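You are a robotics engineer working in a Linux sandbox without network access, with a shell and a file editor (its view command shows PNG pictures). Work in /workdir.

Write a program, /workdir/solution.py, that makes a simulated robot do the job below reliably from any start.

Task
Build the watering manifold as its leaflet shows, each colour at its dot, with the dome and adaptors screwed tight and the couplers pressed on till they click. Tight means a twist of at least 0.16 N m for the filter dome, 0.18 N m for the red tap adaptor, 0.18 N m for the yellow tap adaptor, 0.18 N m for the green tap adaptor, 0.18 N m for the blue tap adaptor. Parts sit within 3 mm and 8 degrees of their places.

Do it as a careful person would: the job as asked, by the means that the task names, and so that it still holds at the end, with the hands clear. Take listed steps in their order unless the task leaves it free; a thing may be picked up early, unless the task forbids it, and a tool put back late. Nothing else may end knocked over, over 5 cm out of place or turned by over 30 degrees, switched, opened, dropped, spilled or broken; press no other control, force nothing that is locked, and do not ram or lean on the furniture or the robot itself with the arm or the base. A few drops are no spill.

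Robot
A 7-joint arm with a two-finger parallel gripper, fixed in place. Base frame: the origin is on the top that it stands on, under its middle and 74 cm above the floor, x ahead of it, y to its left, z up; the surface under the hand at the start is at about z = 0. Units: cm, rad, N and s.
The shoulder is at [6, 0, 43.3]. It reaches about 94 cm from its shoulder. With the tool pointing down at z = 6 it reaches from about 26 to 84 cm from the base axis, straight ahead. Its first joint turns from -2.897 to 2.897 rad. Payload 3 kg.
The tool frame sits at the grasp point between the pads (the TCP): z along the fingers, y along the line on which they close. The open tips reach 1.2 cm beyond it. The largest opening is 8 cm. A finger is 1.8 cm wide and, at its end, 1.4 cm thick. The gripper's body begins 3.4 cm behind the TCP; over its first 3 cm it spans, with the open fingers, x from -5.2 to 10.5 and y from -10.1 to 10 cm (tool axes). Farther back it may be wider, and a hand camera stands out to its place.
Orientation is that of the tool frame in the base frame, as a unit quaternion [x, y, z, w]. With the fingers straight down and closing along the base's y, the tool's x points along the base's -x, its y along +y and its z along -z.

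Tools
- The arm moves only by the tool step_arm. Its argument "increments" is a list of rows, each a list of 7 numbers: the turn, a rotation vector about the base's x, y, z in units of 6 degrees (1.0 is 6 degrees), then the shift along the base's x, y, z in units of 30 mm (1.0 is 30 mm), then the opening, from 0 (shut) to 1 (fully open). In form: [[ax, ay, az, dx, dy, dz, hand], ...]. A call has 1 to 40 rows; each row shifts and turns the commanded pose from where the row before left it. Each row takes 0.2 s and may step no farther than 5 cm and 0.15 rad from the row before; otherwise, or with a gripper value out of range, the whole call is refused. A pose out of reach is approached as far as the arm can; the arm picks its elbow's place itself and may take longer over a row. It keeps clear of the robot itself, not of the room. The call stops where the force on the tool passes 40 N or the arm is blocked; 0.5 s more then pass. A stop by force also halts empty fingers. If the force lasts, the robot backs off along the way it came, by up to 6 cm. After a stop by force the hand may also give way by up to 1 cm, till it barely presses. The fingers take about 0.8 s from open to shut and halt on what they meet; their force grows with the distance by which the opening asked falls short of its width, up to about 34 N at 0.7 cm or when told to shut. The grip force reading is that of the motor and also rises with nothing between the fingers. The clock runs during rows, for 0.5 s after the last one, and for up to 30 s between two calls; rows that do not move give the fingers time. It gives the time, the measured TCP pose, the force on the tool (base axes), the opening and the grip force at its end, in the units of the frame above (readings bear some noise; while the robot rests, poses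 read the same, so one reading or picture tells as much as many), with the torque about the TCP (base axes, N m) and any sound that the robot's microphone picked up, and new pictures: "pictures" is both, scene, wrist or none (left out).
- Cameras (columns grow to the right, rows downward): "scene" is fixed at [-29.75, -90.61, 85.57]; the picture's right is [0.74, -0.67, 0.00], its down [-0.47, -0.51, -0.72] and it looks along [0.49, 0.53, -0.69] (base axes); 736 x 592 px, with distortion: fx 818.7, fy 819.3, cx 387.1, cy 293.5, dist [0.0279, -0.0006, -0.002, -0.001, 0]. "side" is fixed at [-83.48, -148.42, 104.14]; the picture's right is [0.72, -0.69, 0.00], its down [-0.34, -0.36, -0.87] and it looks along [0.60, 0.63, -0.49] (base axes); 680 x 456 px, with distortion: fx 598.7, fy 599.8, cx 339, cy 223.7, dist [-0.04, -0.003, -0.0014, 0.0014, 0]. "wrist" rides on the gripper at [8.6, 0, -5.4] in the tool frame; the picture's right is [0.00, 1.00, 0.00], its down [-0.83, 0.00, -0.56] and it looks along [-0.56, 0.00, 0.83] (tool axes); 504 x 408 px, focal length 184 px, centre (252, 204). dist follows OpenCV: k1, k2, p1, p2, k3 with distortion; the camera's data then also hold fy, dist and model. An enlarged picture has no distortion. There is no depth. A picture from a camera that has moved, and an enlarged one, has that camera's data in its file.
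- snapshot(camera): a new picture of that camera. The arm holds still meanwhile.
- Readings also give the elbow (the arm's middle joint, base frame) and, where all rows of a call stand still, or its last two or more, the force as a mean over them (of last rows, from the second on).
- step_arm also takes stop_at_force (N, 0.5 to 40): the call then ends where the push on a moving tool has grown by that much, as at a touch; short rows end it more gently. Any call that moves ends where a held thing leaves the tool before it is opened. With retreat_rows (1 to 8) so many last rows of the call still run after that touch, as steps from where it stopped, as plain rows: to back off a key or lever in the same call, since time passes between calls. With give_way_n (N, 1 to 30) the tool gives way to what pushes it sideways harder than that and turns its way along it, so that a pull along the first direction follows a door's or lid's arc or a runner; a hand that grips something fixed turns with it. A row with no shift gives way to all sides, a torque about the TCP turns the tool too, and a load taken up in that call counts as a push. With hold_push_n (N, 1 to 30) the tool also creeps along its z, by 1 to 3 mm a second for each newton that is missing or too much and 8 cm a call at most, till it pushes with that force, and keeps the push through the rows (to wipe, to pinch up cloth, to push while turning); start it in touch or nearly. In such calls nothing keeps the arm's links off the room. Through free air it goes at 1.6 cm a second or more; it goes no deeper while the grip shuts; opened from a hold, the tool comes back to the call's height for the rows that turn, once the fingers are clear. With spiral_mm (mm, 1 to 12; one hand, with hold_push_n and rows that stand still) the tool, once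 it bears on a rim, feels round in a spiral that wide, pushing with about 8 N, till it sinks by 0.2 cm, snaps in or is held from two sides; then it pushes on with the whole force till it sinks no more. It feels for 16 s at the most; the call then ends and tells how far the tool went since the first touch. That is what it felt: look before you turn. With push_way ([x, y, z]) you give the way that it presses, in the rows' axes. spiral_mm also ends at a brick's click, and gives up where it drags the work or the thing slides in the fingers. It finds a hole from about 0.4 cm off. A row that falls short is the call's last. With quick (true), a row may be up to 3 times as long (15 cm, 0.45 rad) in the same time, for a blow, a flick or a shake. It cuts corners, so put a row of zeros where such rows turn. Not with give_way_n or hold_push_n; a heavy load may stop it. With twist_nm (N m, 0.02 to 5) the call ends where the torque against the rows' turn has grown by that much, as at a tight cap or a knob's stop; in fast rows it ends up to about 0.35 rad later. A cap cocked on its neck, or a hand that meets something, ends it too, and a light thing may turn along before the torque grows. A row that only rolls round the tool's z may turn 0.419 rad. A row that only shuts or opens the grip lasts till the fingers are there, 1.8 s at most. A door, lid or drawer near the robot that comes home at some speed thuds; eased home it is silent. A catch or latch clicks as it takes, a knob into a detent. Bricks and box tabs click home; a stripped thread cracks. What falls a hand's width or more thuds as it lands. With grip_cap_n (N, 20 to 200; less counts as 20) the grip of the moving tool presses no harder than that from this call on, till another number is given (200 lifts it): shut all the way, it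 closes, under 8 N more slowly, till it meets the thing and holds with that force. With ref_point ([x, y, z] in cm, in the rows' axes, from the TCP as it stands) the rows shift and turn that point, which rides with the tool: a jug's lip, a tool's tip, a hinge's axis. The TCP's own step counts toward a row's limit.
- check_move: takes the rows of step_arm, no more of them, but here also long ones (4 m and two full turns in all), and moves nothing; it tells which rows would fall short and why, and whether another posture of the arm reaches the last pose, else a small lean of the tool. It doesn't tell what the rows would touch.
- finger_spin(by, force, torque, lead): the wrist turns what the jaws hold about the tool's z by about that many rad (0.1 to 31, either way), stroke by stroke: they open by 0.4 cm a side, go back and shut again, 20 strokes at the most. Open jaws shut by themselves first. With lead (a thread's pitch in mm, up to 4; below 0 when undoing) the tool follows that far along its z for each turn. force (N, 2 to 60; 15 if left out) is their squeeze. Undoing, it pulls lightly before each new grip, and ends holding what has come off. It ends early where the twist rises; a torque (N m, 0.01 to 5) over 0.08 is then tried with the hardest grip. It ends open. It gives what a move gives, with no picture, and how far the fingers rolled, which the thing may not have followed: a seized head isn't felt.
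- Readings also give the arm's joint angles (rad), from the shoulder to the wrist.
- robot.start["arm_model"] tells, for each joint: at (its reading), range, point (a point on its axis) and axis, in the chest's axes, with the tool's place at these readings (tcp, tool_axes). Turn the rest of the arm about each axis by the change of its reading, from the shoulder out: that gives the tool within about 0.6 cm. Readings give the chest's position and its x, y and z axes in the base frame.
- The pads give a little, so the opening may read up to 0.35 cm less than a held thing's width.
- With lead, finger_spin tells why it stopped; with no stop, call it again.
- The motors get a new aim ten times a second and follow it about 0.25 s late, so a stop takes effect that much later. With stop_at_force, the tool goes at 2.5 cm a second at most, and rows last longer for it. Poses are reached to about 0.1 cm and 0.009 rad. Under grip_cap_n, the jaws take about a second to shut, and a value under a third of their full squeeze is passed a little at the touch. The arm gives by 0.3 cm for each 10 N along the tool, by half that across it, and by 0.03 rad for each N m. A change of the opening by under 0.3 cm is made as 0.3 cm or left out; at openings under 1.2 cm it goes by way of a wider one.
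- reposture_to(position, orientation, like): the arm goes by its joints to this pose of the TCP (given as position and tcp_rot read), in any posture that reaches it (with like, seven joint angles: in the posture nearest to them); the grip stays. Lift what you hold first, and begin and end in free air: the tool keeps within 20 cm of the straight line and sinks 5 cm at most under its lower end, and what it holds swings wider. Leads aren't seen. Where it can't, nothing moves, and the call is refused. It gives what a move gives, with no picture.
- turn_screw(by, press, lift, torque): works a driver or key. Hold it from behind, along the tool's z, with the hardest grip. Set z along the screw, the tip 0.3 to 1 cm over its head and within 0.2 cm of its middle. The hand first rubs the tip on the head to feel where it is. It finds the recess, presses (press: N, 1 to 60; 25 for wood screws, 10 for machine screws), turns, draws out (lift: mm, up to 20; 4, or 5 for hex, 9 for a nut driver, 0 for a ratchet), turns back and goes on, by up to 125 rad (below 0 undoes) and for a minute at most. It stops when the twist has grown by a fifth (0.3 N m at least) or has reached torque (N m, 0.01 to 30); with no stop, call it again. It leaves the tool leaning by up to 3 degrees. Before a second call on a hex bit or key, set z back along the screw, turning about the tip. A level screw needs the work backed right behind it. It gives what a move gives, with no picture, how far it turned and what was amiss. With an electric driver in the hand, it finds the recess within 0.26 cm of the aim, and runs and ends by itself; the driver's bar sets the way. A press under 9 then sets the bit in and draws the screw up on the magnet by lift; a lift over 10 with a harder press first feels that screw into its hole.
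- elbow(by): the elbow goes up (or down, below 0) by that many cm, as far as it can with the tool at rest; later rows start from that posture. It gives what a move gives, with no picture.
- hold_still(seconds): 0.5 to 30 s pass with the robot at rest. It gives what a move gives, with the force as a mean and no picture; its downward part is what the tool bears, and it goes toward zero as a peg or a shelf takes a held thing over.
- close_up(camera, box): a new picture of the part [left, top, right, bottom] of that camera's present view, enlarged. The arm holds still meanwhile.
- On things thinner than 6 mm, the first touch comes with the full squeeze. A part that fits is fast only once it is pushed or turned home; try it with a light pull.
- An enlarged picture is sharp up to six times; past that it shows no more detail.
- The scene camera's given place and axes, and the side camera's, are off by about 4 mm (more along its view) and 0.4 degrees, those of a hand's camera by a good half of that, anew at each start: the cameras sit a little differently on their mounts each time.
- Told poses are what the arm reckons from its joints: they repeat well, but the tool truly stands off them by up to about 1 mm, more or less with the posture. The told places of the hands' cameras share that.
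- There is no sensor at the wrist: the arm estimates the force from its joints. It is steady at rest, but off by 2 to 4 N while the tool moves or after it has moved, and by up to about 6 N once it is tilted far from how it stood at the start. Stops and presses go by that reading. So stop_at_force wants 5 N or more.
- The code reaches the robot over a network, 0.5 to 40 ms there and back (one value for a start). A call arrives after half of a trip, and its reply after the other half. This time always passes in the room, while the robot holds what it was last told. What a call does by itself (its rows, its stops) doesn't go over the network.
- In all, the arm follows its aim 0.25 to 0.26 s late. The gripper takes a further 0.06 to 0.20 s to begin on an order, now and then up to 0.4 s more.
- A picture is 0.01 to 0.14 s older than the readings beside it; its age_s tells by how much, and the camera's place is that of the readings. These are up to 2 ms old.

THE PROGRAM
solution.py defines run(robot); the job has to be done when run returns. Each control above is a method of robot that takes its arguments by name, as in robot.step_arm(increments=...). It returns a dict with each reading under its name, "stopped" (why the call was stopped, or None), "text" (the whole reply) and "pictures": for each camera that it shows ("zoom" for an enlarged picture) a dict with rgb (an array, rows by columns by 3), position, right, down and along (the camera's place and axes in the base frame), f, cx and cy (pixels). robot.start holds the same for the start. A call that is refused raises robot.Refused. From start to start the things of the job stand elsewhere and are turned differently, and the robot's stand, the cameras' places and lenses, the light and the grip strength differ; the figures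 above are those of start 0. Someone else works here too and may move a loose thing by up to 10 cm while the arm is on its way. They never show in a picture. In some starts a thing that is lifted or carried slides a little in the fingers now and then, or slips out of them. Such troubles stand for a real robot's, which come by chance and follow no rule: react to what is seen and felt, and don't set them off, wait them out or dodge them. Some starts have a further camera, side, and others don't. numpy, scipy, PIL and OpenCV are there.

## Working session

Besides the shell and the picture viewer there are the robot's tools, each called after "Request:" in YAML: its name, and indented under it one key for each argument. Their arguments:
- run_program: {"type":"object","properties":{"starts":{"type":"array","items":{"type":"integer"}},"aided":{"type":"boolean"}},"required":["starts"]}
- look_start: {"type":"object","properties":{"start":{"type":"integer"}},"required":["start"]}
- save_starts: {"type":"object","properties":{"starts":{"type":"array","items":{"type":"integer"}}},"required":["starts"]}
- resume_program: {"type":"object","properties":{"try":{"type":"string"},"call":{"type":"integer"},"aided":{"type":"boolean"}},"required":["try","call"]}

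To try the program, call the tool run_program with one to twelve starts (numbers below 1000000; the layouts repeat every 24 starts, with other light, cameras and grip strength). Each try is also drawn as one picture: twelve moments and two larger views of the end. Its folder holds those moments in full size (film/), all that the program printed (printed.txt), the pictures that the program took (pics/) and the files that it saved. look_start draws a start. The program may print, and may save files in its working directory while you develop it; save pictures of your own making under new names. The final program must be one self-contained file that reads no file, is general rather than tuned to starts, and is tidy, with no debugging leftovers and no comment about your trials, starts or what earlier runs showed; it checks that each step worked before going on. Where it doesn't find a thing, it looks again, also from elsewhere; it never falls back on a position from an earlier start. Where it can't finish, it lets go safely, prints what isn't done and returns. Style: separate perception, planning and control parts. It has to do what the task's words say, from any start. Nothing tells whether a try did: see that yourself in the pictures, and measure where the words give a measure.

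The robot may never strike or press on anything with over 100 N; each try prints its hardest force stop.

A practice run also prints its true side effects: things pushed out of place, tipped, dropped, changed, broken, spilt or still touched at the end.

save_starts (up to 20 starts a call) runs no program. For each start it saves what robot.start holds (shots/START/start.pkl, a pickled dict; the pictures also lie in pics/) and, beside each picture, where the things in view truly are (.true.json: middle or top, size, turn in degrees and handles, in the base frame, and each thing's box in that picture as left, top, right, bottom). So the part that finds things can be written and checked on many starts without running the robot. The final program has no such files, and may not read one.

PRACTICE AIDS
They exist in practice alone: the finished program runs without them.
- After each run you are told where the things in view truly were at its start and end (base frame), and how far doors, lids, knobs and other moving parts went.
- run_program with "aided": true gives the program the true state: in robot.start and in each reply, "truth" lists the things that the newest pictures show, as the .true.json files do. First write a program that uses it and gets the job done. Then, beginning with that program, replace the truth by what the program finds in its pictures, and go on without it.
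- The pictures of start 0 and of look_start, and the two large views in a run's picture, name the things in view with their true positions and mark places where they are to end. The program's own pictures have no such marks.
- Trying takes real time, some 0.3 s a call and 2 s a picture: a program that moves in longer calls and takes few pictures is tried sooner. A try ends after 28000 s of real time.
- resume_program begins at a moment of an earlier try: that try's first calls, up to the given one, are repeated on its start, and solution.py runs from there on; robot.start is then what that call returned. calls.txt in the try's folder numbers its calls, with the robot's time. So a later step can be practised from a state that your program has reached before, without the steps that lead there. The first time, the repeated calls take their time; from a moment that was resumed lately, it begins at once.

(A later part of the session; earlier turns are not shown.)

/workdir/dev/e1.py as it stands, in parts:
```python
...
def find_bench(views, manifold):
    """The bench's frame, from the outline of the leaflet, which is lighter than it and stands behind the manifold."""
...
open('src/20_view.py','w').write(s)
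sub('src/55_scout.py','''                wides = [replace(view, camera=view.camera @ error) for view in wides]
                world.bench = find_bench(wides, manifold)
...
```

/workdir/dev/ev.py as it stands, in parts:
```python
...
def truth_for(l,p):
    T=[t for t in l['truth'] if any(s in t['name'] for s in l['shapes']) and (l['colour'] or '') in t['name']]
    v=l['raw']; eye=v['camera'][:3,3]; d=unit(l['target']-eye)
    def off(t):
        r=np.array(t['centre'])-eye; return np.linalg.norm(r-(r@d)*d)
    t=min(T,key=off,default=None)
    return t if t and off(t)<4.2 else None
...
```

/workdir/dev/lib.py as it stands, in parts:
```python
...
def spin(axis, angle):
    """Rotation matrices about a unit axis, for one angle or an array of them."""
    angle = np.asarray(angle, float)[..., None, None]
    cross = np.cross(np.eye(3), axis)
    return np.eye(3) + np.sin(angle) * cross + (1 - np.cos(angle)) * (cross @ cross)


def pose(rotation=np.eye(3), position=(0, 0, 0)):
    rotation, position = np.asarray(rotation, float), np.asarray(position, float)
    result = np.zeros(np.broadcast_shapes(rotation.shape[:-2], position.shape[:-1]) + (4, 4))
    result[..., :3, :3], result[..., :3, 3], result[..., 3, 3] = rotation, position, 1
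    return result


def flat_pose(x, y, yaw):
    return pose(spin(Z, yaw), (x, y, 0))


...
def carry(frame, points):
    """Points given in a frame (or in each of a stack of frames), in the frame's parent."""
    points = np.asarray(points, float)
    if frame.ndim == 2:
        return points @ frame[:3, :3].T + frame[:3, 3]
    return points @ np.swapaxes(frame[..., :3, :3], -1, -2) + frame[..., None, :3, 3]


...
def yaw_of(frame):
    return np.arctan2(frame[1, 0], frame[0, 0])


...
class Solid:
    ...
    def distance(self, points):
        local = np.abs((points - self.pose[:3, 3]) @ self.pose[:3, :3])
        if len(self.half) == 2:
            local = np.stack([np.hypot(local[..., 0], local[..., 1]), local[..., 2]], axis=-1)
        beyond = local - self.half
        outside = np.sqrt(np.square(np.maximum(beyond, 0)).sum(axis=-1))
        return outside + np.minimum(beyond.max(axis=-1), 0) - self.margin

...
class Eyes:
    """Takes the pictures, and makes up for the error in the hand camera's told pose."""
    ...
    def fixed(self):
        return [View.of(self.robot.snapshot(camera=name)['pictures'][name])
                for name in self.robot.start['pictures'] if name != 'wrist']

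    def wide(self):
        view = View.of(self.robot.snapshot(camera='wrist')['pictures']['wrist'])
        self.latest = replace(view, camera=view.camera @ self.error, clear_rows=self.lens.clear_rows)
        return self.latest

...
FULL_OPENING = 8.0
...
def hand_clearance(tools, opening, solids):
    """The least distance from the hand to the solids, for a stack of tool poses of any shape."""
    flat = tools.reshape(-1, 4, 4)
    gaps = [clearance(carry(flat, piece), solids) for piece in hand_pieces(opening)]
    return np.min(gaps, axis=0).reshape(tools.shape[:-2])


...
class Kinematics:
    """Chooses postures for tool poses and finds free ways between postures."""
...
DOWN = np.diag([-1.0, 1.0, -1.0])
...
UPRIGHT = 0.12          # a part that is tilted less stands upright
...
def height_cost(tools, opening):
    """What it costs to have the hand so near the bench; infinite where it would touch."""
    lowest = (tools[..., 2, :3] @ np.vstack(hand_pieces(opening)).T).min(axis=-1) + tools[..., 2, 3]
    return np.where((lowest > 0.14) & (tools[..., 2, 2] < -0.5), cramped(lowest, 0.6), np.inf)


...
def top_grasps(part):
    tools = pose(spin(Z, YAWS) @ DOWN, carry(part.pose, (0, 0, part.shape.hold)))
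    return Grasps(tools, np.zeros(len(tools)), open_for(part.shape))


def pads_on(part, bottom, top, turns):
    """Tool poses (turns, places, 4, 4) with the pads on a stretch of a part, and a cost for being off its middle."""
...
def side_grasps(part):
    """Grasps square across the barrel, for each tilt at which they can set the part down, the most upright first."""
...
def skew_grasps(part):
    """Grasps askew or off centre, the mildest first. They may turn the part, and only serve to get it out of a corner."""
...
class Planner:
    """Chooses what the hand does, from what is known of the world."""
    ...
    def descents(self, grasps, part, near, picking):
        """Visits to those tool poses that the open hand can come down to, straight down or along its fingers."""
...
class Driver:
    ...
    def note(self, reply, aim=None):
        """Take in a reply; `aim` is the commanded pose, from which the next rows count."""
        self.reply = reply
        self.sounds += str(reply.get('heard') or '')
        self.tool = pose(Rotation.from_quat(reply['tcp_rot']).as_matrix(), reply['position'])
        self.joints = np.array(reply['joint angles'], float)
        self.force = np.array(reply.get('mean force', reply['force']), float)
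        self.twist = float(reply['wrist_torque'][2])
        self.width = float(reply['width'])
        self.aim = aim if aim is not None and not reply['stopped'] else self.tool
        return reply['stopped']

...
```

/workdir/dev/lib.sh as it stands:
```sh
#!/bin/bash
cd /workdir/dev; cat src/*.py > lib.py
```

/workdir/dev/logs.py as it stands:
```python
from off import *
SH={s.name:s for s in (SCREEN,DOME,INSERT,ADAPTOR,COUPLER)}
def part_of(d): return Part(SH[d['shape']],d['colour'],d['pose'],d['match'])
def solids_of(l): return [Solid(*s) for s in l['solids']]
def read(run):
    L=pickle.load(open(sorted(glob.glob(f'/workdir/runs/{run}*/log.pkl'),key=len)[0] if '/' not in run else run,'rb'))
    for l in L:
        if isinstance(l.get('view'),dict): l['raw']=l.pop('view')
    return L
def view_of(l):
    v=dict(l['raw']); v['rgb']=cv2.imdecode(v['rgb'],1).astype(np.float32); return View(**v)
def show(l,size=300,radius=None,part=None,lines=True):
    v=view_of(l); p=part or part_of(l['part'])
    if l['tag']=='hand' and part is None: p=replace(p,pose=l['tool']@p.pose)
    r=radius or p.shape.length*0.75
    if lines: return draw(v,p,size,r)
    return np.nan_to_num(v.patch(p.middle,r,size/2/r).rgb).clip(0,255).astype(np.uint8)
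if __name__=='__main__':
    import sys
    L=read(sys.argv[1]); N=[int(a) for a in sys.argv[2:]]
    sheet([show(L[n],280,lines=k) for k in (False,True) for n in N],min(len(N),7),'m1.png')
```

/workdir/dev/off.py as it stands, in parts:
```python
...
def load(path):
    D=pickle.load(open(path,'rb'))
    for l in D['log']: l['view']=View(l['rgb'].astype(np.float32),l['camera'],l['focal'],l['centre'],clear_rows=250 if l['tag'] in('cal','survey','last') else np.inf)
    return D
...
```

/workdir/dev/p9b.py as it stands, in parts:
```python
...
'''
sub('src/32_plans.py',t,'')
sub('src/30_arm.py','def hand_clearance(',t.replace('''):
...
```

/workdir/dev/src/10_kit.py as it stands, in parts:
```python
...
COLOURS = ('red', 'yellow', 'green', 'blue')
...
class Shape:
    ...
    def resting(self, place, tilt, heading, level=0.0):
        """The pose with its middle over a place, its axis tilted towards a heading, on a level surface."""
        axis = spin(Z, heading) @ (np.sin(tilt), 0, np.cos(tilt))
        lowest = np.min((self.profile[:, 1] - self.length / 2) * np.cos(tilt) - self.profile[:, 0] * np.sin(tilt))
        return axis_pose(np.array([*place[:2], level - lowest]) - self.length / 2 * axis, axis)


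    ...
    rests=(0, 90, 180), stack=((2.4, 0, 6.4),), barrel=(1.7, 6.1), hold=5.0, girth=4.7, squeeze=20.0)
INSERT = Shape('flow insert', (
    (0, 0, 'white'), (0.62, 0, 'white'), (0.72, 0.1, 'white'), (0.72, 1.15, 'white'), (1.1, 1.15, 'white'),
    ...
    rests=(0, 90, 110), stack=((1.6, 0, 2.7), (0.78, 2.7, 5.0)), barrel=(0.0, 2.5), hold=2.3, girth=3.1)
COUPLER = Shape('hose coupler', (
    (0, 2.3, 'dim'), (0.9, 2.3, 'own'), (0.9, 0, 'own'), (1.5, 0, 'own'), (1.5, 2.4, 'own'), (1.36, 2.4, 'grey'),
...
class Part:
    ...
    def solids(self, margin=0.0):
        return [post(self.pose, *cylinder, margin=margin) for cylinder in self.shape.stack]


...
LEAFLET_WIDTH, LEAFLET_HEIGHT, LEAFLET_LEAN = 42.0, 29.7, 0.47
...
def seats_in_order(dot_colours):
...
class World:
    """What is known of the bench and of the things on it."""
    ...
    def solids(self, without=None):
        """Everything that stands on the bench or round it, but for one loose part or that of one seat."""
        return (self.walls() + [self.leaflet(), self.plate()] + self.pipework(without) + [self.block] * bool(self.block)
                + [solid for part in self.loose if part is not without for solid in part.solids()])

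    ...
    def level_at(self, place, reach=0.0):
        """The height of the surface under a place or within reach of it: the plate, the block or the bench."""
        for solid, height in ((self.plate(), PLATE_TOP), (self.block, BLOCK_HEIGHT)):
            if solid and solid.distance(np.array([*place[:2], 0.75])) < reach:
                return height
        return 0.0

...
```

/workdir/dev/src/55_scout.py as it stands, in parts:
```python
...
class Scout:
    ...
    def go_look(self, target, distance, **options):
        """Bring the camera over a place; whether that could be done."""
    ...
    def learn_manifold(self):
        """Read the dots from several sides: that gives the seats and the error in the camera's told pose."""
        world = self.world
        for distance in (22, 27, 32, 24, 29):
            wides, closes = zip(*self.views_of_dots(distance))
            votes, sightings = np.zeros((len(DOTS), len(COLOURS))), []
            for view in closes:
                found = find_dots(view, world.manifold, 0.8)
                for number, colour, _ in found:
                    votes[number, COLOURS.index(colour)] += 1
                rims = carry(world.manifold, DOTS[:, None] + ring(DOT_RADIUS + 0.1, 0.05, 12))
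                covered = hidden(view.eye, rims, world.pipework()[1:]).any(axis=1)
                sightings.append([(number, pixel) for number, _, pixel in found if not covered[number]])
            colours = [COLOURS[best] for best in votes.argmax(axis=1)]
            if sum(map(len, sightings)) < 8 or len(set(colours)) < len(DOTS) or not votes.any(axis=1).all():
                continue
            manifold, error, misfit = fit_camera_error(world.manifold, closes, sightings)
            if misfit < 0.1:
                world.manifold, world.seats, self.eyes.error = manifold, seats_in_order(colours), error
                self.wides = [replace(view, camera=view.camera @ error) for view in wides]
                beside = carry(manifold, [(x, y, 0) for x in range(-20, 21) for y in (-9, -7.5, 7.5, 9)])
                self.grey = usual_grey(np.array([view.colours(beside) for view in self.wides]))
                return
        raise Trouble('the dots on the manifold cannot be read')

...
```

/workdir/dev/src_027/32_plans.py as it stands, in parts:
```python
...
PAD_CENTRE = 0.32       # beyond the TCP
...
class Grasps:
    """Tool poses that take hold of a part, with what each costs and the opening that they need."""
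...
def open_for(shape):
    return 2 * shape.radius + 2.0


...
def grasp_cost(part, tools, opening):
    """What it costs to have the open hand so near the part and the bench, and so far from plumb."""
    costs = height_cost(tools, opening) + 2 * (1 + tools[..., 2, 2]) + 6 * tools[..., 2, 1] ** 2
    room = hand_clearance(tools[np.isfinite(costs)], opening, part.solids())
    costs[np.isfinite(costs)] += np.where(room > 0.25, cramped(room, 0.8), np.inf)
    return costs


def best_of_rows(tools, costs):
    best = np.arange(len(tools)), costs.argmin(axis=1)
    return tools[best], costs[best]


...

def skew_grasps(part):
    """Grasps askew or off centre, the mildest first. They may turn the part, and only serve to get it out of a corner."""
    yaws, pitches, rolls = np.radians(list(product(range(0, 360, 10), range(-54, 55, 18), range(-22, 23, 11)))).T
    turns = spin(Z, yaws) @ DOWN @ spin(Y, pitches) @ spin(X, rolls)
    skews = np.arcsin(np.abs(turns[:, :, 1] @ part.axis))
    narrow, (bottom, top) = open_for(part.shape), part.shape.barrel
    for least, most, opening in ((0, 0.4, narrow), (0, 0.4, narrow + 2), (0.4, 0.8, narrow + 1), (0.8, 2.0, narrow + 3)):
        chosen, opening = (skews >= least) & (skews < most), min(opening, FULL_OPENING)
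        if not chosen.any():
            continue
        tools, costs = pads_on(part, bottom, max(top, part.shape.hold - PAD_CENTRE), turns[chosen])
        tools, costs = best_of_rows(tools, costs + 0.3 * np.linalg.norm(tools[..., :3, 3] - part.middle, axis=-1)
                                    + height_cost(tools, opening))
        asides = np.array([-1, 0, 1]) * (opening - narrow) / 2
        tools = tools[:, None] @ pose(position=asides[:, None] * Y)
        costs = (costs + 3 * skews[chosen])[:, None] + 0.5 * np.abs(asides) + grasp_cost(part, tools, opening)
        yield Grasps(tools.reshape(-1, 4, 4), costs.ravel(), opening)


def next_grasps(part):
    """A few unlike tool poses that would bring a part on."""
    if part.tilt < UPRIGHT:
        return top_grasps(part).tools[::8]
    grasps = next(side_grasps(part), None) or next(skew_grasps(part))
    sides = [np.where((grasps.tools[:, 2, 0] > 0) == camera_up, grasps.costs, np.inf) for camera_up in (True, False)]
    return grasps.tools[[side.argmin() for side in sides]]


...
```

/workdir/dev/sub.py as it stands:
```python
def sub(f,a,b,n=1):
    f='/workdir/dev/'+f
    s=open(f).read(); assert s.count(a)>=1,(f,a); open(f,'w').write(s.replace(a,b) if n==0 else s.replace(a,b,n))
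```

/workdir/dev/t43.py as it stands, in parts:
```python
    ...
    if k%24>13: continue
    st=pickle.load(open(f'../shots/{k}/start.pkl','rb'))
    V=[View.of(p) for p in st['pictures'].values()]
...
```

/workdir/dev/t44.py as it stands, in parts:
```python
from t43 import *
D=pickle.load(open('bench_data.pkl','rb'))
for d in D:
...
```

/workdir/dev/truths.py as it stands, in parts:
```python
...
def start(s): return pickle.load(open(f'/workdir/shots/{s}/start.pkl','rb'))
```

```bash
cd /workdir/dev; cat > e2.py <<'EOF'
from sub import sub
sub('src/55_scout.py','''        world = self.world
        for x in (-LEAFLET_WIDTH / 2, LEAFLET_WIDTH / 2):
            world.bench = find_bench(self.wides, world.manifold)
            if self.go_look(carry(world.bench, (x, -5, 0)), 36, side=yaw_of(world.bench) - np.pi / 2):
                self.wides.append(self.eyes.wide())
        world.bench = find_bench(self.wides + self.eyes.fixed(), world.manifold)
''','''        world, views = self.world, self.wides + self.eyes.fixed()
        world.bench = find_bench(views, world.manifold)
        for x in (-LEAFLET_WIDTH / 2, LEAFLET_WIDTH / 2):
            if self.go_look(carry(world.bench, (x, -5, 0)), 36, side=yaw_of(world.bench) - np.pi / 2):
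                views.append(self.eyes.wide())
        world.bench = find_bench(views, world.manifold)
''')
EOF
python e2.py; ./lib.sh; cat > t45.py <<'EOF'
from ev import *
from multiprocessing import Pool
jobs=[]
for f in sorted(glob.glob('/workdir/runs/027*/log.pkl')):
    for n,l in enumerate(read(f)):
        if l['tag']=='identify' and len(l.get('stances',()))<12 and 'tap adaptor' in l['shapes']:
            t=truth_for(l,None)
            if t and 'adaptor' in t['name'] and t['tilt']>5 and (t['tilt']>95 or n%3==0): jobs.append((f.split('/')[3],n,l))
print(len(jobs))
with Pool(2) as P: R=P.map(one,jobs,2)
for r in R:
    if r[0]!='good' or r[2]<0.6: print(r[0],r[3])
print(np.percentile([r[2] for r in R],[0,5,25,50]))
EOF
time OMP_NUM_THREADS=1 OPENBLAS_NUM_THREADS=1 python t45.py
```

```text
130
good 027_start77 #80 yellow tap adaptor tilt 110: got tap adaptor t110 m0.59 err 0.17 d30
good 027_start80 #84 green tap adaptor tilt 90: got tap adaptor t90 m0.35 err 0.08 d12
good 027_start80 #86 green tap adaptor tilt 110: got tap adaptor t110 m0.50 err 0.10 d33
good 027_start80 #147 green tap adaptor tilt 110: got tap adaptor t110 m0.49 err 0.11 d33
wrong 027_start80 #153 blue tap adaptor tilt 80: got tap adaptor t90 m0.68 err 0.52 d16
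wrong 027_start80 #159 blue tap adaptor tilt 110: got tap adaptor t90 m0.53 err 2.93 d14
good 027_start80 #185 green tap adaptor tilt 110: got tap adaptor t110 m0.39 err 0.08 d12
good 027_start80 #188 green tap adaptor tilt 110: got tap adaptor t110 m0.40 err 0.12 d12
wrong 027_start83 #147 green tap adaptor tilt 80: got tap adaptor t90 m0.64 err 0.51 d16
[0.35 0.6  0.77 0.82]
real	3m22.734s
user	6m32.059s
sys	0m3.801s
```

```bash
cd /workdir/dev; for k in 72 78 79 83; do echo == $k; grep -n "cannot be grasped" ../runs/027_start$k/trace.txt | head -2;  n=$(grep -n "cannot be grasped" ../runs/027_start$k/trace.txt | head -1 | cut -d: -f1); sed -n "$((n-14)),$((n))p" ../runs/027_start$k/trace.txt | cut -c1-170; done; cat t35.py
```

```text
== 72
324:1649.0 TROUBLE in next_move : the part cannot be grasped | tool [  6.   -46.47   8.48] w 5.04
330:1665.8 TROUBLE in next_move : the part cannot be grasped | tool [ 35.06 -37.26  24.24] w 5.04
1507.8   manifold [ 39.12 -32.02  -0.01] -87.41 n 3 misfit 0.008
1507.8   #127 in hand thought [-0.04 -0.   -0.24] seen [0. 0. 0.] pitch 0.2 m0.64 w3.14 true [-0.03 -0.    0.03] tilt 0
1513.1   touch left 1.45 at [ 39.69 -45.51   9.6 ] lateral [-0.02  0.02]
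1519.9   SPIRAL 4.0 [ 39.59 -45.54   9.2 ] stopped in row 3: it sank and bears agai [1.39 0.15 8.3 ]
1586.3   STOP stopped in row 6: the torque grew by the amount asked; the commanded pose is now the measured one [ 39.66 -45.61   8.63] [-0.78  0.7  -0.13  2.08  0.25  0.3
1600.6   screwed True free [ 0.04 -0.16 -0.07 -0.11  0.02 -0.14  0.03 -0.16 -0.17 -0.07 -0.15 -0.25] then [0.11 0.47 0.26 0.34 0.25 0.57 0.19 0.04 0.44] force [ 3.  -2.1 
1603.0   #128 on seat [-0.04 -0.    0.05] m0.78 true [-0.13  0.    0.01] tilt 0
1603.0 DONE blue tap adaptor
1603.0 SEAT yellow tap adaptor
1603.0  move yellow coupler [ 25.09 -40.23   1.5 ] t90 m0.80 open 5.0 skew 0 z [ 0.26 -0.52 -0.81] cost 6.7 to [  6.01 -46.47   2.14] 3.6
1624.5   #129 identify yellow coupler [ 25.13 -40.34   1.5 ] t90 m0.74 d12 err [ 0.13 -0.14 -0.  ] tilt 90 dyaw -90
1632.4  picked w 2.84
1632.4   carry legs 9 vias 2 z [5.46 8.   8.   5.39]
1646.6   touch left 0.69 at [  5.98 -46.5    2.03] lateral [-0.03 -0.03]
1649.0 TROUBLE in next_move : the part cannot be grasped | tool [  6.   -46.47   8.48] w 5.04
== 78
437:1883.6 TROUBLE in next_move : the part cannot be grasped | tool [44.33  5.45 22.33] w 1.01
460:2052.4 TROUBLE in next_move : the part cannot be grasped | tool [ 29.12 -27.69  17.97] w 4.13
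1839.8   #155 identify blue adaptor [35.43 -9.79  1.6 ] t90 m0.60 d16 
1839.8  NOT AS PLANNED w 5.21
1839.8  move blue adaptor [35.43 -9.79  1.6 ] t90 m0.60 open 5.2 skew 0 z [ 0.35 -0.   -0.94] cost 7.7 to [42.08  9.64  2.45] 4.2
1861.9   #156 identify blue adaptor [35.62 -9.86  1.6 ] t90 m0.60 d16 
1869.3  picked w 3.11
1869.3   carry legs 8 vias 2 z [ 5.66  8.   10.    5.7 ]
1874.8   DROP tap adaptor blue [32.23 -1.59  8.63]
1877.9 TROUBLE in travel : the part slipped out of the fingers (test) | tool [32.22 -1.6   8.62] w 0.0
1880.2  look round [32.22 -1.6   8.62]
1883.6   #157 identify yellow coupler [30.37 -6.15  1.5 ] t90 m0.20 d30 
1883.6   #158 overview 3 spots
1883.6   #159 identify yellow coupler [30.5  -8.31  1.5 ] t90 m0.77 d32 
1883.6   #160 identify blue adaptor [29.02 14.67  1.6 ] t90 m0.59 d33 
1883.6 SEAT yellow tap adaptor
1883.6 TROUBLE in next_move : the part cannot be grasped | tool [44.33  5.45 22.33] w 1.01
== 79
212: 816.3 TROUBLE in next_move : the part cannot be grasped | tool [ 40.62 -62.39  24.14] w 3.15
216: 828.3 TROUBLE in next_move : the part cannot be grasped | tool [ 44.39 -47.54  24.13] w 3.15
 781.8   #109 identify  insert [ 31.61 -64.56   2.87] t71 m0.07 d29 err [-14.69 -16.86   1.77] tilt 117 dyaw 20
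 781.8   #110 LEANING  insert [ 30.83 -64.91   1.32] t45 m0.28 d29 err [-15.47 -17.21   0.22] tilt 117 dyaw -153
 781.8  look round [  0.59 -77.4    0.  ]
 799.9   #111 overview 2 spots
 799.9  look round [ 42.58 -76.49   0.  ]
 803.3   #112 overview 2 spots
 803.3  look round [  0.29 -63.4    0.  ]
 809.3   #113 overview 3 spots
 809.3   #114 identify yellow coupler [ 29.28 -63.38   4.8 ] t0 m-0.18 d38 err [ 12.18 -29.28   3.3 ] tilt 90 dyaw 23
 809.3  look round [ 42.28 -62.49   0.  ]
 816.3   #115 overview 5 spots
 816.3   #116 identify yellow coupler [ 34.5  -57.01   3.3 ] t90 m-0.10 d28 err [ 17.4  -22.91   1.8 ] tilt 90 dyaw 112
 816.3   #117 identify yellow adaptor [ 36.51 -59.13   4.3 ] t0 m-0.12 d28 err [ 19.31 -31.83   2.7 ] tilt 90 dyaw 164
 816.3   #118 identify  insert [ 46.11 -47.61   1.09] t116 m0.72 d35 err [-0.19  0.09 -0.01] tilt 117 dyaw -87
 816.3 TROUBLE in next_move : the part cannot be grasped | tool [ 40.62 -62.39  24.14] w 3.15
== 83
322:1333.6 TROUBLE in next_move : the part cannot be grasped | tool [39.54 22.72 24.26] w 1.0
326:1343.7 TROUBLE in next_move : the part cannot be grasped | tool [46.34 27.26 24.21] w 1.0
1291.4   carry legs 7 vias 2 z [5.51 6.5  8.   5.49]
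1303.0   touch left 0.72 at [36.36 42.67  2.15] lateral [0.   0.07]
1305.3  move red adaptor [36.69 42.1   2.5 ] t0 m0.80 open 5.2 skew 0 z [ 0.  0. -1.] cost 0.2
1310.7   #131 identify red adaptor [36.7  42.04  2.5 ] t0 m0.78 d14 err [ 0.   -0.06  0.  ] tilt 0 dyaw -0
1318.6  picked w 3.11
1318.6   carry legs 7 vias 1 z [ 8.82 21.   17.03]
1326.3   DROP tap adaptor red [39.59 24.42 17.61]
1327.2   HEARD thud
1329.5 TROUBLE in travel : the part slipped out of the fingers (test) | tool [39.62 24.41 17.59] w 0.0
1331.1  look round [39.62 24.41 17.59]
1333.6   #132 identify yellow adaptor [29.34 29.95  1.6 ] t90 m0.84 d34 err [-0.06 -0.05  0.  ] tilt 90 dyaw -5
1333.6   #133 overview 5 spots
1333.6   #134 identify red adaptor [46.38 28.92  1.6 ] t90 m0.67 d32 err [-0.12 -0.18  0.1 ] tilt 110 dyaw 151
1333.6 SEAT red tap adaptor
1333.6 TROUBLE in next_move : the part cannot be grasped | tool [39.54 22.72 24.26] w 1.0
from logs import *
for run,n,st,p in (('025_start3',73,3,(42.82,-33.82,2.24)),):
    L=read(run); l=L[n]; v=view_of(l); o=[k for k in L[:n] if k['tag']=='overview'][-1]
    S=pickle.load(open(f'../shots/{st}/start.pkl','rb'))
    class R: start=S
    tool=pose(Rotation.from_quat(S['tcp_rot']).as_matrix(),S['position']); E=Eyes(R,tool); K=Kinematics(S['arm_model'])
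    H=v.camera@inverse(E.mount); T=H.copy(); T[:3,3]=p; sol=solids_of(l)[:-12]
    print(run,H[:3,3],H[:3,0],H[:3,2],len(sol))
    J,c=K.solve(np.array([[H,T]]),sol); print(J[0],c,arm_clearance(J[0],sol))
    rl=np.arange(K.low[6],K.high[6],0.1); Q=postures(T[None],rl)[0]; Q=Q[np.isfinite(K.strain(Q))]
    for q in Q[np.abs(Q-J[0,1]).max(1)<0.9]:
        C=link_centres(q[None]); g=np.array([(s.distance(C)-LINK_RADII).min() for s in sol]); print(q,'min %.1f by %d'%(g.min(),g.argmin()),'all %.1f'%arm_clearance(q[None],sol)[0], forward(q)[1][2])
print(o['bench'],o['manifold']); print([(i,s.pose[:3,3],s.half) for i,s in enumerate(sol) if i in (0,1,2,3)])
```

```bash
cd /workdir/dev; cat > t46.py <<'EOF'
from logs import *
import sys
from multiprocessing import Pool
D={d['run']:d for d in pickle.load(open('bench_data.pkl','rb'))}
def setup(run,stage):
    d=D[run]; k=int(run.split('start')[1])%24
    S=pickle.load(open(f'../shots/{k}/start.pkl','rb'))
    class R: start=S
    tool=pose(Rotation.from_quat(S['tcp_rot']).as_matrix(),S['position']); E=Eyes(R,tool); K=Kinematics(S['arm_model'])
    w=World(d['manifold'],d['true'],seats=seats_in_order(COLOURS))
    for s in w.seats[:stage]: s.filled=s.done=True
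    return Planner(K,E,w),np.array(S['joint angles'])
def can(P,part,J):
    if part.tilt<UPRIGHT and P.descents(top_grasps(part),part,J,True): return 'T'
    for n,g in enumerate(chain(side_grasps(part),skew_grasps(part))):
        if P.descents(g,part,J,True): return 'S' if g.tilt is not None else 'k'
    return '.'
def job(a):
    run,shape,stage,y=a; shape=SH[shape]; P,J=setup(run,stage); w=P.world; rng=np.random.default_rng(int(y*10+1000)); out=''
    m=w.manifold if w.manifold[:3,1]@w.manifold[:3,3]>0 else w.manifold@flat_pose(0,0,np.pi)
    for x in np.linspace(-18,18,8):
        for tries in range(30):
            p=carry(m,(x+rng.uniform(-2,2),y,0)); t=np.radians(rng.choice([r for r in shape.rests if r not in(180,)]+[shape.rests[1]]*2))
            part=Part(shape,None,shape.resting(p,t,rng.uniform(0,6.28),w.level_at(p)))
            sol=[replace(s,margin=0) for s in w.solids()]
            if min(s.distance(carry(part.pose,shape.hull)).min() for s in sol)>-0.05: break
        else: out+=' '; continue
        w.loose=[part]; out+=can(P,part,J); w.loose=[]
    return out
if __name__=='__main__':
    run=sys.argv[1]; YS=(-9,-7.3,-5,-3.6,3.6,5,6.8,7.4)
    K=[('flow insert',4),('tap adaptor',8),('hose coupler',12)]
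    with Pool(2) as Q: R=Q.map(job,[(run,s,st,y) for y in YS for s,st in K],1)
    for i,y in enumerate(YS): print('%5.1f'%y,' | '.join(R[3*i:3*i+3]))
    a=''.join(R); print('fail',a.count('.'),'of',len(a.replace(' ','')))
EOF
time OMP_NUM_THREADS=1 OPENBLAS_NUM_THREADS=1 python t46.py 027_start83
```

```text
 -9.0 SSkTSkTS | SSSTSSTS | SSSTSkTS
 -7.3 kSkkTkTS | SSkTTkkS | TSTkkkTS
 -5.0 SS.S.TkS | SkSSkSkT | SSSSkSkT
 -3.6 k...k.SS | k..kkSST | kS.S.Skk
  3.6 S.SS.k.k | k.SkSSkk | k..k.SST
  5.0 kS.TkSkT | S.SkSkTS | T.k...Tk
  6.8 ....k.TS | k...kSSS | .....T.T
  7.4 .....k.k | ....Skk. | .......k
fail 55 of 192
real	3m26.242s
user	5m59.505s
sys	0m27.415s
```

```bash
cd /workdir/dev; cat > t47.py <<'EOF'
import glob,re
for f in sorted(glob.glob('/workdir/runs/02[1-7]_start*/trace.txt')):
    last=None
    for l in open(f):
        try: t=float(l.split()[0])
        except: continue
        if ' picked' in l: last=t
        if ' move ' in l: mv=' '.join(l.split()[2:4])+(' aside' if ' to ' in l else ' top')
        if ('slipped' in l and 'test' not in l) or 'has slid' in l:
            print(f.split('/')[3],'%.0f'%t,'since pick %.1f'%(t-last if last else -1),mv,l.split('TROUBLE in')[1].split(':')[0],l.split('|')[1].strip()[:40])
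EOF
python t47.py; grep -c " picked" ../runs/02[3-7]*/trace.txt | awk -F: '{s+=$2;n++} END {print s,n}'
```

```text
021_start4 153 since pick 29.4 dome [56.25 top  travel  tool [56.21 22.21 11.54] w 0.0
023_start8 1506 since pick 30.7 green coupler aside  pick  tool [69.94 25.5   6.97] w 0.0
023_start8 1608 since pick 1.7 blue coupler top  travel  tool [51.79 25.28 13.2 ] w 0.0
025_start10 1224 since pick 28.4 green coupler top  pick  tool [ 24.24 -32.91   8.23] w 0.49
025_start11 1131 since pick 6.7 red coupler aside  travel  tool [ 39.88 -25.9    8.68] w 0.0
025_start11 1435 since pick 35.9 blue coupler aside  pick  tool [24.29 -9.26  8.59] w 0.0
025_start37 115 since pick -1.0 screen [ top  pick  tool [ 3.14 28.96  9.39] w 0.0
025_start37 214 since pick 5.8 dome [ aside  travel  tool [ 5.94 38.19 10.56] w 3.12
025_start37 1588 since pick 10.3 blue coupler aside  travel  tool [41.44 19.15  8.78] w 0.0
025_start4 160 since pick 44.0 dome [62.9 aside  pick  tool [63.63 18.12  7.12] w 3.1
025_start4 1115 since pick 2.8 red coupler aside  travel  tool [39.29 12.76 10.99] w 0.0
025_start6 160 since pick 10.0 dome [57.93 aside  set_down  tool [59.57  3.72  9.49] w 4.19
026_start24 160 since pick -1.0 screen [ top  pick  tool [ 25.69 -15.5    9.13] w 1.34
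026_start24 557 since pick 28.6 red adaptor top  pick  tool [44.26 -5.3   7.79] w 0.0
026_start24 1234 since pick 26.9 green coupler aside  travel  tool [  6.06 -55.51   8.59] w 0.0
026_start30 1002 since pick 7.8 green adaptor aside  travel  tool [40.2  18.97 11.06] w 0.0
026_start31 980 since pick 118.6 blue adaptor aside  pick  tool [ 24.66 -29.82   7.79] w 0.0
026_start31 1204 since pick 1.5 yellow coupler aside  travel  tool [ 16.28 -33.85  11.98] w 0.0
026_start49 1355 since pick 30.5 blue coupler aside  pick  tool [45.47 28.23  8.66] w 0.0
026_start9 970 since pick 118.5 green adaptor aside  pick  tool [19.18 -1.52  8.44] w 2.24
027_start72 1054 since pick 71.3 yellow adaptor top  pick  tool [ 26.68 -48.41   8.68] w 0.15
027_start72 1347 since pick 3.4 blue adaptor aside  travel  tool [  9.97 -30.99   6.76] w 0.0
027_start73 278 since pick 30.4 dome [ top  pick  tool [ 5.62 38.64 11.11] w 2.28
027_start73 698 since pick 3.5 red adaptor aside  travel  tool [-0.26 36.46  6.14] w 0.0
027_start73 1976 since pick 32.0 green coupler aside  pick  tool [45.38 32.81  5.39] w 0.0
027_start78 202 since pick 8.9 dome [58.57 top  travel  tool [56.49  2.76 20.36] w 2.83
027_start78 469 since pick 8.4 insert [56.74 top  travel  tool [55.13  3.85 20.17] w 0.0
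027_start78 564 since pick 4.0 insert [ top  travel  tool [ 26.37 -25.56  12.67] w 0.0
027_start78 867 since pick 12.8 insert [ aside  travel  tool [ 10.4  -42.9    5.15] w 0.0
027_start78 924 since pick 6.9 insert [ aside  travel  tool [ -3.64 -36.5    6.47] w 0.0
027_start80 817 since pick 6.6 yellow adaptor aside  travel  tool [40.12 14.03  6.73] w 0.0
027_start80 1468 since pick 41.9 blue adaptor aside  pick  tool [32.32 26.58  5.5 ] w 0.0
027_start80 1664 since pick 1.0 green adaptor aside  travel  tool [ 0.59 43.37  5.53] w 0.0
027_start80 1710 since pick 5.1 green adaptor aside  travel  tool [-1.42 41.88  6.69] w 0.0
940 38
```

```bash
cd /workdir/dev; cat > t48.py <<'EOF'
from t46 import *
import lib
# what is the best room that any hand pose has round a part, by opening and stretch
def probe(P,part,extra,stretch,R):
    yaws,pitches,rolls=np.radians(list(product(range(0,360,10),range(-60,61,10),range(-R,R+1,11)))).T
    turns=spin(Z,yaws)@DOWN@spin(Y,pitches)@spin(X,rolls); turns=turns[turns[:,2,2]<-0.5]
    r,b,t=stretch
    skew=np.arcsin(np.abs(turns[:,:,1]@part.axis))
    best=-9
    for lo,hi in((0,.3),(.3,.7),(.7,1.2),(1.2,2)):
        tt=turns[(skew>=lo)&(skew<hi)]
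        if not len(tt): continue
        op=min(8,round(extra+ (2*r if hi<.5 else np.hypot(2*r,min(t-b,1.9)) if hi<1.3 else part.shape.length),1))
        tools,c=pads_on(part,b,t,tt); tools=tools.reshape(-1,4,4)
        tools=tools[np.isfinite(height_cost(tools,op))]
        if not len(tools): continue
        room=hand_clearance(tools,op,P.world.solids(without=part)); tools=tools[room>0.1]; room=room[room>0.1]
        if not len(tools): continue
        ok=hand_clearance(tools,op,part.solids())>0.15
        if ok.any(): best=max(best,room[ok].max())
    return best
def job2(a):
    run,shape,stage,y=a; shape=SH[shape]; P,J=setup(run,stage); w=P.world; rng=np.random.default_rng(int(y*10+1000)); out=[]
    m=w.manifold if w.manifold[:3,1]@w.manifold[:3,3]>0 else w.manifold@flat_pose(0,0,np.pi)
    for x in np.linspace(-18,18,8):
        for tries in range(30):
            p=carry(m,(x+rng.uniform(-2,2),y,0)); t=np.radians(rng.choice([r for r in shape.rests if r not in(180,)]+[shape.rests[1]]*2))
            part=Part(shape,None,shape.resting(p,t,rng.uniform(0,6.28),w.level_at(p)))
            sol=[replace(s,margin=0) for s in w.solids()]
            if min(s.distance(carry(part.pose,shape.hull)).min() for s in sol)>-0.05: break
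        else: continue
        w.loose=[part]
        if abs(x)<16 and abs(x)>3 and can(P,part,J)=='.':
            out.append('%s y%.1f x%.0f t%.0f: '%(shape.name,y,x,np.degrees(t))+' '.join('%5.2f'%max(probe(P,part,e,s,R) for s in shape.stack) for e,R in((2,22),(0.8,22),(0.8,44))))
    return out
if __name__=='__main__':
    K=[('flow insert',4),('tap adaptor',8),('hose coupler',12)]
    with Pool(2) as Q: R=Q.map(job2,[('027_start83',s,st,y) for y in (-3.6,5,6.8) for s,st in K],1)
    for r in R:
        for l in r: print(l)
EOF
time OMP_NUM_THREADS=1 OPENBLAS_NUM_THREADS=1 python t48.py
```

```text
Still running in the background as job /tmp/bash_jobs.1000/019cb643d984 (pid 13456).
```

```bash
cat /tmp/bash_jobs.1000/019cb643d984/stdout; ps aux | grep t48 | head; free -m
```

```text
agent    13994  0.0  0.0   4320  2628 ?        S    09:14   0:00 grep t48
               total        used        free      shared  buff/cache   available
Mem:            3984         644        3376          13         175        3339
Swap:              0           0           0
```

```bash
cat /tmp/bash_jobs.1000/019cb643d984/stdout
```

```text
flow insert y-3.6 x-13 t71:  0.60  0.19  0.19
flow insert y-3.6 x-8 t71:  0.47  0.47  0.47
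flow insert y-3.6 x13 t116:  0.64  0.58  0.58
tap adaptor y-3.6 x-13 t90:  0.31  0.23  0.23
hose coupler y-3.6 x-8 t90:  0.50  0.47  0.47
flow insert y5.0 x-8 t71:  0.67  0.67  0.67
tap adaptor y5.0 x-13 t90:  0.40  0.32  0.32
hose coupler y5.0 x-13 t90:  0.46  0.24  0.24
flow insert y6.8 x-13 t71: -9.00 -9.00 -9.00
flow insert y6.8 x-8 t116:  0.29 -9.00 -9.00
flow insert y6.8 x8 t116:  0.45  0.39  0.39
tap adaptor y6.8 x-13 t0:  0.70  0.70  0.70
tap adaptor y6.8 x-8 t0:  1.16  1.16  1.16
hose coupler y6.8 x-13 t0:  0.80  0.80  0.80
hose coupler y6.8 x-8 t0:  0.74  0.74  0.74
hose coupler y6.8 x8 t90: -9.00 -9.00 -9.00
```

```bash
cd /workdir/dev; cat > e3.py <<'EOF'
from sub import sub
s=open('src/32_plans.py').read()
i=s.index('def skew_grasps'); j=s.index('def next_grasps')
s=s[:i]+'''def skew_grasps(part):
    """Grasps askew or off centre, the mildest first. They may turn the part, and only get it out of a corner."""
    shape = part.shape
    yaws, pitches, rolls = np.radians(list(product(range(0, 360, 10), range(-54, 55, 18), range(-22, 23, 11)))).T
    turns = spin(Z, yaws) @ DOWN @ spin(Y, pitches) @ spin(X, rolls)
    skews = np.arcsin(np.minimum(np.abs(turns[:, :, 1] @ part.axis), 1))
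    middle = shape.barrel[0], max(shape.barrel[1], shape.hold - PAD_CENTRE)
    stretches = middle, (shape.length - 0.9, shape.length), (0, 0.9)
    tiers = (0, 0.4, 0), (0, 0.4, 2), (0.4, 0.8, 1), (0.8, 2.0, 3)
    for stretch, (least, most, wider) in product(stretches, tiers):
        chosen, opening = (skews >= least) & (skews < most), min(open_for(shape) + wider, FULL_OPENING)
        if not chosen.any():
            continue
        tools, costs = pads_on(part, *stretch, turns[chosen])
        aim = part.middle if stretch is middle else carry(part.pose, np.mean(stretch) * Z) + Z
        tools, costs = best_of_rows(tools, costs + 0.3 * np.linalg.norm(tools[..., :3, 3] - aim, axis=-1)
                                    + height_cost(tools, opening))
        asides = np.array([-1, 0, 1]) * max(opening - open_for(shape), 1.0) / 2
        tools = tools[:, None] @ pose(position=asides[:, None] * Y)
        costs = (costs + 3 * skews[chosen])[:, None] + 0.5 * np.abs(asides) + grasp_cost(part, tools, opening)
        yield Grasps(tools.reshape(-1, 4, 4), costs.ravel(), opening)


'''+s[j:]
open('src/32_plans.py','w').write(s)
EOF
python e3.py; ./lib.sh; sed -i 's/YS=(-9,-7.3,-5,-3.6,3.6,5,6.8,7.4)/YS=(-5,-3.6,3.6,5,6.8); Planner.ROOM=float(sys.argv[2])/' t46.py;  time OMP_NUM_THREADS=1 OPENBLAS_NUM_THREADS=1 timeout 560 python t46.py 027_start83 0.2
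```

```text
 -5.0 SSkSkTkS | SSSSkSkT | TSSSkSkT
 -3.6 k..Sk.SS | kkkkkSTT | SSkSkSkk
  3.6 S.SS.kkk | kkSkSSkk | kkkk.SST
  5.0 kSkTkSkT | S.SkSkTS | T.Tk.kTk
  6.8 ....k.TS | kkkkSSSS | kkk.TT.T
fail 16 of 120
real	3m11.545s
user	5m48.016s
sys	0m22.641s
```

```bash
cd /workdir/dev; show(){ awk -v a=$2 -v b=$3 '$1+0>=a && $1+0<=b' ../runs/027_start$1/trace.txt | cut -c1-200; echo; }; show 72 960 1030; show 75 440 500; show 78 555 620
```

```text
 962.1   touch left 0.72 at [  6.19 -41.76   2.16] lateral [-0.01 -0.04]
 964.6  move yellow adaptor [  6.51 -41.19   2.5 ] t0 m0.57 open 5.2 skew 0 z [ 0.  0. -1.] cost 0.2
 970.6   #82 identify yellow adaptor [  6.03 -42.71   2.5 ] t0 m0.83 d15 err [ 0.03 -0.11  0.  ] tilt 0 dyaw -0
 970.6  NOT AS PLANNED w 5.19
 970.6  move yellow adaptor [  6.03 -42.71   2.5 ] t0 m0.83 open 5.2 skew 0 z [ 0.  0. -1.] cost 0.0
 974.3   #83 identify yellow adaptor [  6.03 -42.68   2.5 ] t0 m0.82 d15 err [ 0.03 -0.08  0.  ] tilt 0 dyaw -0
 982.5  picked w 3.04
 982.5   carry legs 10 vias 0 z [ 8.76 16.95]
 992.1   manifold [ 39.56 -32.23  -0.05] -86.15 n 4 misfit 0.008
 992.1   #84 in hand thought [-0.02 -0.   -0.19] seen [0. 0. 0.] pitch 0.1 m0.52 w3.02 true [0.04 0.11 0.12] tilt 0
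 998.3   touch left 1.26 at [ 39.46 -32.75   9.42] lateral [-0.12 -0.03]
1004.9   SPIRAL 4.0 [ 39.46 -32.76   9.42] stopped in row 3: it sank and bears agai [-0.37  0.39  7.86]
1009.1   SPIRAL 6.0 [ 39.46 -32.75   9.42] stopped in row 3: it sank and bears agai [-1.13  0.97  7.27]
1010.4 TROUBLE in lower : the part does not go in | tool [ 39.47 -32.71  16.94] w 3.02
1010.4   carry legs 6 vias 0 z [16.95  5.56]
1019.7   touch left 1.00 at [ 26.59 -48.46   2.51] lateral [-0.01 -0.05]
1024.2  look round [  6.03 -42.71   2.5 ]
1026.6   #85 identify blue coupler [ 16.78 -44.57   1.5 ] t90 m0.77 d33 err [ 0.08  0.03 -0.  ] tilt 90 dyaw 0
1026.6   #86 overview 9 spots
1026.6   #87 identify yellow adaptor [ 31.12 -56.54   3.4 ] t90 m-0.04 d46 err [ 4.52 -8.14  0.9 ] tilt 0 dyaw -0
1026.6   #88 identify yellow adaptor [ 30.08 -55.82   3.4 ] t90 m-0.10 d47 err [ 3.48 -7.42  0.9 ] tilt 0 dyaw 0
1026.6   #89 identify yellow coupler [ 30.09 -33.07   3.  ] t90 m-0.14 d40 err [2.59 5.93 1.5 ] tilt 90 dyaw 75
1026.6   #90 identify blue coupler [ 32.96 -42.64   3.  ] t90 m-0.14 d43 err [16.26  1.96  1.5 ] tilt 90 dyaw 28
1026.6 SEAT yellow tap adaptor
1026.6  move yellow adaptor [ 26.59 -48.48   2.5 ] t0 m0.52 open 5.2 skew 0 z [ 0.  0. -1.] cost 0.2

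 443.5   #61 identify  insert [ 48.32 -21.23   1.09] t116 m-0.27 d16 err [ 6.62 -1.23 -0.21] tilt 0 dyaw 0
 443.5  NOT AS PLANNED w 4.18
 443.5  move  insert [ 21.14 -28.41   1.25] t0 m0.69 open 4.2 skew 0 z [ 0.  0. -1.] cost 0.8
 449.1   #62 identify  insert [ 21.11 -28.43   1.25] t0 m0.66 d16 err [ 0.01 -0.03 -0.05] tilt 0 dyaw 0
 456.9  picked w 1.19
 456.9   carry legs 10 vias 0 z [ 9.4  17.68]
 461.6   DROP flow insert None [ 36.95 -15.78  13.65]
 462.5   HEARD thud
 464.6 TROUBLE in travel : the part slipped out of the fingers (test) | tool [ 36.95 -15.8   13.65] w 0.0
 466.4  look round [ 36.95 -15.8   13.65]
 468.9   #63 overview 7 spots
 468.9   #64 identify yellow coupler [ 39.31 -21.11   3.3 ] t90 m-0.05 d29 err [ 14.81 -17.31   1.8 ] tilt 90 dyaw 33
 468.9   #65 identify  insert [ 37.05 -15.94   1.07] t71 m0.71 d30 err [ 0.05  0.06 -0.03] tilt 70 dyaw 108
 468.9   #66 identify  insert [ 41.76 -19.88   1.25] t0 m0.79 d29 err [ 0.06  0.12 -0.05] tilt 0 dyaw -0
 468.9 SEAT outlet 2 flow insert
 468.9  move  insert [ 37.05 -15.94   1.07] t71 m0.71 open 7.2 skew 71 z [ 0.11  0.29 -0.95] cost 8.3 to [ 40.03 -32.3    1.97] 3.1
 480.2   #67 identify  insert [ 37.07 -15.96   1.07] t71 m0.69 d17 err [ 0.07  0.04 -0.03] tilt 70 dyaw 109
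 486.3   STOP stopped in row 1: the force on the tool passed its limit at 40 N (the readings are from after the stop); the c [ 36.03 -15.78   1.93] [-1.08  0.76  0.48  2.61  0.63 -0.05  0.58]
 489.9  picked w 2.44
 489.9   carry legs 7 vias 2 z [5.25 6.5  6.5  5.22]
 492.7   DROP flow insert None [ 39.88 -20.12   6.37]
 495.6 TROUBLE in travel : the part slipped out of the fingers (test) | tool [ 39.87 -20.12   6.36] w 0.0
 497.9  look round [ 39.87 -20.12   6.36]

 559.8  picked w 1.19
 559.8   carry legs 7 vias 0 z [ 9.44 17.65]
 563.8   STOP the held thing left the tool; the commanded pose is now the measured one [ 26.37 -25.56  12.67] [-1.34  0.29  0.22  2.77 -1.28  0.14 -0.6 ]
 563.8 TROUBLE in travel : the part slipped out of the fingers | tool [ 26.37 -25.56  12.67] w 0.0
 566.0  look round [ 26.37 -25.56  12.67]
 568.5   #61 overview 6 spots
 568.5   #62 identify yellow adaptor [ 20.63 -30.67   3.4 ] t90 m-0.18 d34 err [-17.97 -35.37   1.8 ] tilt 90 dyaw -179
 568.5   #63 identify  insert [ 24.7  -27.82   2.59] t116 m0.78 d31 err [-0.1  -0.02  0.09] tilt 117 dyaw -0
 568.5 SEAT outlet 2 flow insert
 568.5  move  insert [ 24.7  -27.82   2.59] t116 m0.78 open 7.2 skew 50 z [ 0.3   0.19 -0.93] cost 6.4 to [57.46  3.    1.32] 4.1
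 581.3   #64 identify  insert [ 24.64 -27.86   2.59] t116 m0.86 d14 err [-0.16 -0.06  0.09] tilt 117 dyaw 0
 588.7  picked w 1.96
 588.7 TROUBLE in travel : there is no free way for the arm | tool [ 24.2  -28.35   6.07] w 1.96
 588.7   carry legs 8 vias 1 z [6.06 6.5  4.71]
 615.7   touch left 0.79 at [  2.8  -39.23   1.45] lateral [ 0.   -0.04]
```

```bash
cd /workdir/dev; awk '$1+0>=1040 && $1+0<=1400' ../runs/027_start80/trace.txt | grep -v "overview\|look round" | cut -c1-170 | head -60
```

```text
1053.9   touch left 0.78 at [ 2.3  40.59  2.38] lateral [0.02 0.01]
1056.1  move green adaptor [ 0.59 41.57  1.6 ] t90 m0.72 open 5.2 skew 0 z [ 0.51 -0.29 -0.81] cost 3.3 to [ 2.8  37.11  2.24] 2.5
1069.5   #84 identify green adaptor [ 0.75 41.53  1.6 ] t90 m0.35 d12 err [ 0.05 -0.07  0.  ] tilt 90 dyaw 89
1077.4  picked w 3.06
1077.4   carry legs 9 vias 2 z [5.5  6.5  8.   5.49]
1088.0   DROP tap adaptor green [ 2.81 37.1   7.98]
1091.2 TROUBLE in travel : the part slipped out of the fingers (test) | tool [ 2.81 37.08  7.97] w 0.0
1097.2   #86 identify green coupler [-2.4  26.97  1.5 ] t90 m0.44 d33 err [-71.8    2.27  -0.  ] tilt 90 dyaw -7
1097.2 SEAT green tap adaptor
1106.0   #87 identify green coupler [-2.48 26.82  1.5 ] t90 m0.49 d35 err [-71.88   2.12   0.  ] tilt 90 dyaw -7
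1116.2   #89 identify green coupler [ 0.35 26.83  1.5 ] t90 m0.45 d30 err [-69.05   2.13   0.  ] tilt 90 dyaw 76
1123.6   #91 identify green coupler [-2.61 26.77  1.5 ] t90 m0.48 d29 err [-72.01   2.07   0.  ] tilt 90 dyaw -10
1146.7   #96 identify green coupler [-2.49 26.62  1.5 ] t90 m0.40 d30 err [-71.89   1.92   0.  ] tilt 90 dyaw -8
1175.5   #102 identify blue adaptor [29.47 17.2   1.6 ] t90 m0.81 d32 err [ 0.07 -0.1   0.  ] tilt 90 dyaw -5
1190.4   #105 identify yellow coupler [42.79 24.53  1.5 ] t90 m0.73 d31 err [-0.01 -0.07  0.  ] tilt 90 dyaw 0
1190.4   #106 identify blue adaptor [29.43 17.2   1.6 ] t90 m0.85 d28 err [ 0.03 -0.1   0.  ] tilt 90 dyaw -6
1190.4   #108 identify yellow coupler [52.14 29.37  3.3 ] t90 m-0.31 d41 err [9.34 4.77 1.8 ] tilt 90 dyaw -78
1190.4   #109 identify yellow coupler [59.32 29.53  3.3 ] t90 m-0.37 d46 err [16.52  4.93  1.8 ] tilt 90 dyaw -81
1204.7   #110 identify blue adaptor [29.43 17.19  1.6 ] t90 m0.84 d32 err [ 0.03 -0.11  0.  ] tilt 90 dyaw -5
1216.0   #114 identify green coupler [69.35 24.55  1.5 ] t90 m0.56 d39 err [-0.05 -0.15 -0.  ] tilt 90 dyaw 1
1225.6   #115 identify red coupler [61.12 25.73  1.5 ] t90 m0.74 d29 err [ 0.02 -0.17  0.  ] tilt 90 dyaw -0
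1225.6   #116 identify blue coupler [52.33 17.59  3.  ] t0 m0.55 d31 err [-0.07 -0.21  0.  ] tilt 0 dyaw 0
1225.6   #117 identify yellow coupler [42.74 24.49  1.5 ] t90 m0.71 d33 err [-0.06 -0.11  0.  ] tilt 90 dyaw -0
1242.5   #120 identify blue coupler [52.39 17.66  3.  ] t0 m0.55 d30 err [-0.01 -0.14  0.  ] tilt 0 dyaw 0
1242.5   #121 identify yellow coupler [42.79 24.54  1.5 ] t90 m0.73 d35 err [-0.01 -0.06  0.  ] tilt 90 dyaw -0
1242.5   #123 identify yellow coupler [58.66 27.15  1.5 ] t90 m-0.21 d40 err [15.86  2.55  0.  ] tilt 90 dyaw -1
1242.5   #124 identify yellow coupler [55.31 28.22  3.3 ] t90 m-0.26 d41 err [12.51  3.62  1.8 ] tilt 90 dyaw -82
1242.5   #125 identify yellow coupler [63.24 29.15  4.8 ] t0 m-0.26 d43 err [20.44  4.55  3.3 ] tilt 90 dyaw 86
1258.3   #127 identify yellow coupler [56.6  28.14  3.3 ] t90 m-0.15 d41 err [13.8   3.54  1.8 ] tilt 90 dyaw -93
1274.5   #129 identify green coupler [69.4  24.56  1.5 ] t90 m0.67 d29 err [ 0.   -0.14  0.  ] tilt 90 dyaw 0
1274.5   #130 identify red coupler [61.16 25.75  1.5 ] t90 m0.76 d30 err [ 0.06 -0.15  0.  ] tilt 90 dyaw 1
1291.5   #133 identify blue coupler [52.38 17.68  3.  ] t0 m0.63 d27 err [-0.02 -0.12  0.  ] tilt 0 dyaw 0
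1291.5   #134 identify green coupler [69.41 24.58  1.5 ] t90 m0.71 d35 err [ 0.01 -0.12  0.  ] tilt 90 dyaw 1
1291.5   #135 identify red coupler [61.16 25.78  1.5 ] t90 m0.75 d32 err [ 0.06 -0.12  0.  ] tilt 90 dyaw -0
1315.1   #139 identify green coupler [69.38 24.6   1.5 ] t90 m0.69 d28 err [-0.02 -0.1   0.  ] tilt 90 dyaw 0
1331.9   #142 identify green coupler [69.4  24.62  1.5 ] t90 m0.69 d28 err [-0.   -0.08  0.  ] tilt 90 dyaw 0
1338.9   #145 identify yellow coupler [63.5 24.4  3.3] t90 m-0.15 d46 err [20.7 -0.2  1.8] tilt 90 dyaw -22
1338.9 TROUBLE in next_move : the part is nowhere to be seen | tool [74.66 -0.92 24.24] w 1.0
1346.6   #147 identify green coupler [-2.42 26.98  1.5 ] t90 m0.44 d33 err [-71.82   2.28   0.  ] tilt 90 dyaw -10
1346.6 SEAT blue tap adaptor
1346.6  move blue adaptor [29.43 17.19  1.6 ] t90 m0.84 open 5.2 skew 0 z [-0.76 -0.28 -0.59] cost 2.7 to [33.17 25.96  2.31] 2.0
1360.2   #148 identify blue adaptor [29.5  17.16  1.6 ] t90 m0.83 d17 err [ 0.1  -0.14  0.  ] tilt 90 dyaw -5
1367.6  picked w 3.12
1367.6   carry legs 7 vias 2 z [ 5.25  8.   10.    5.56]
1379.8   touch left 0.78 at [33.11 26.    2.29] lateral [-0.06  0.04]
1382.3  move blue adaptor [32.83 26.28  2.5 ] t0 m0.83 open 5.2 skew 0 z [ 0.  0. -1.] cost 0.3
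1389.7   #149 identify blue adaptor [32.82 26.16  2.5 ] t0 m0.78 d14 err [-0.08 -0.14  0.  ] tilt 0 dyaw 0
1398.5  picked w 3.08
1398.5   carry legs 5 vias 0 z [ 8.76 17.  ]
1398.5   DROP tap adaptor blue [32.84 26.16  8.78]
```

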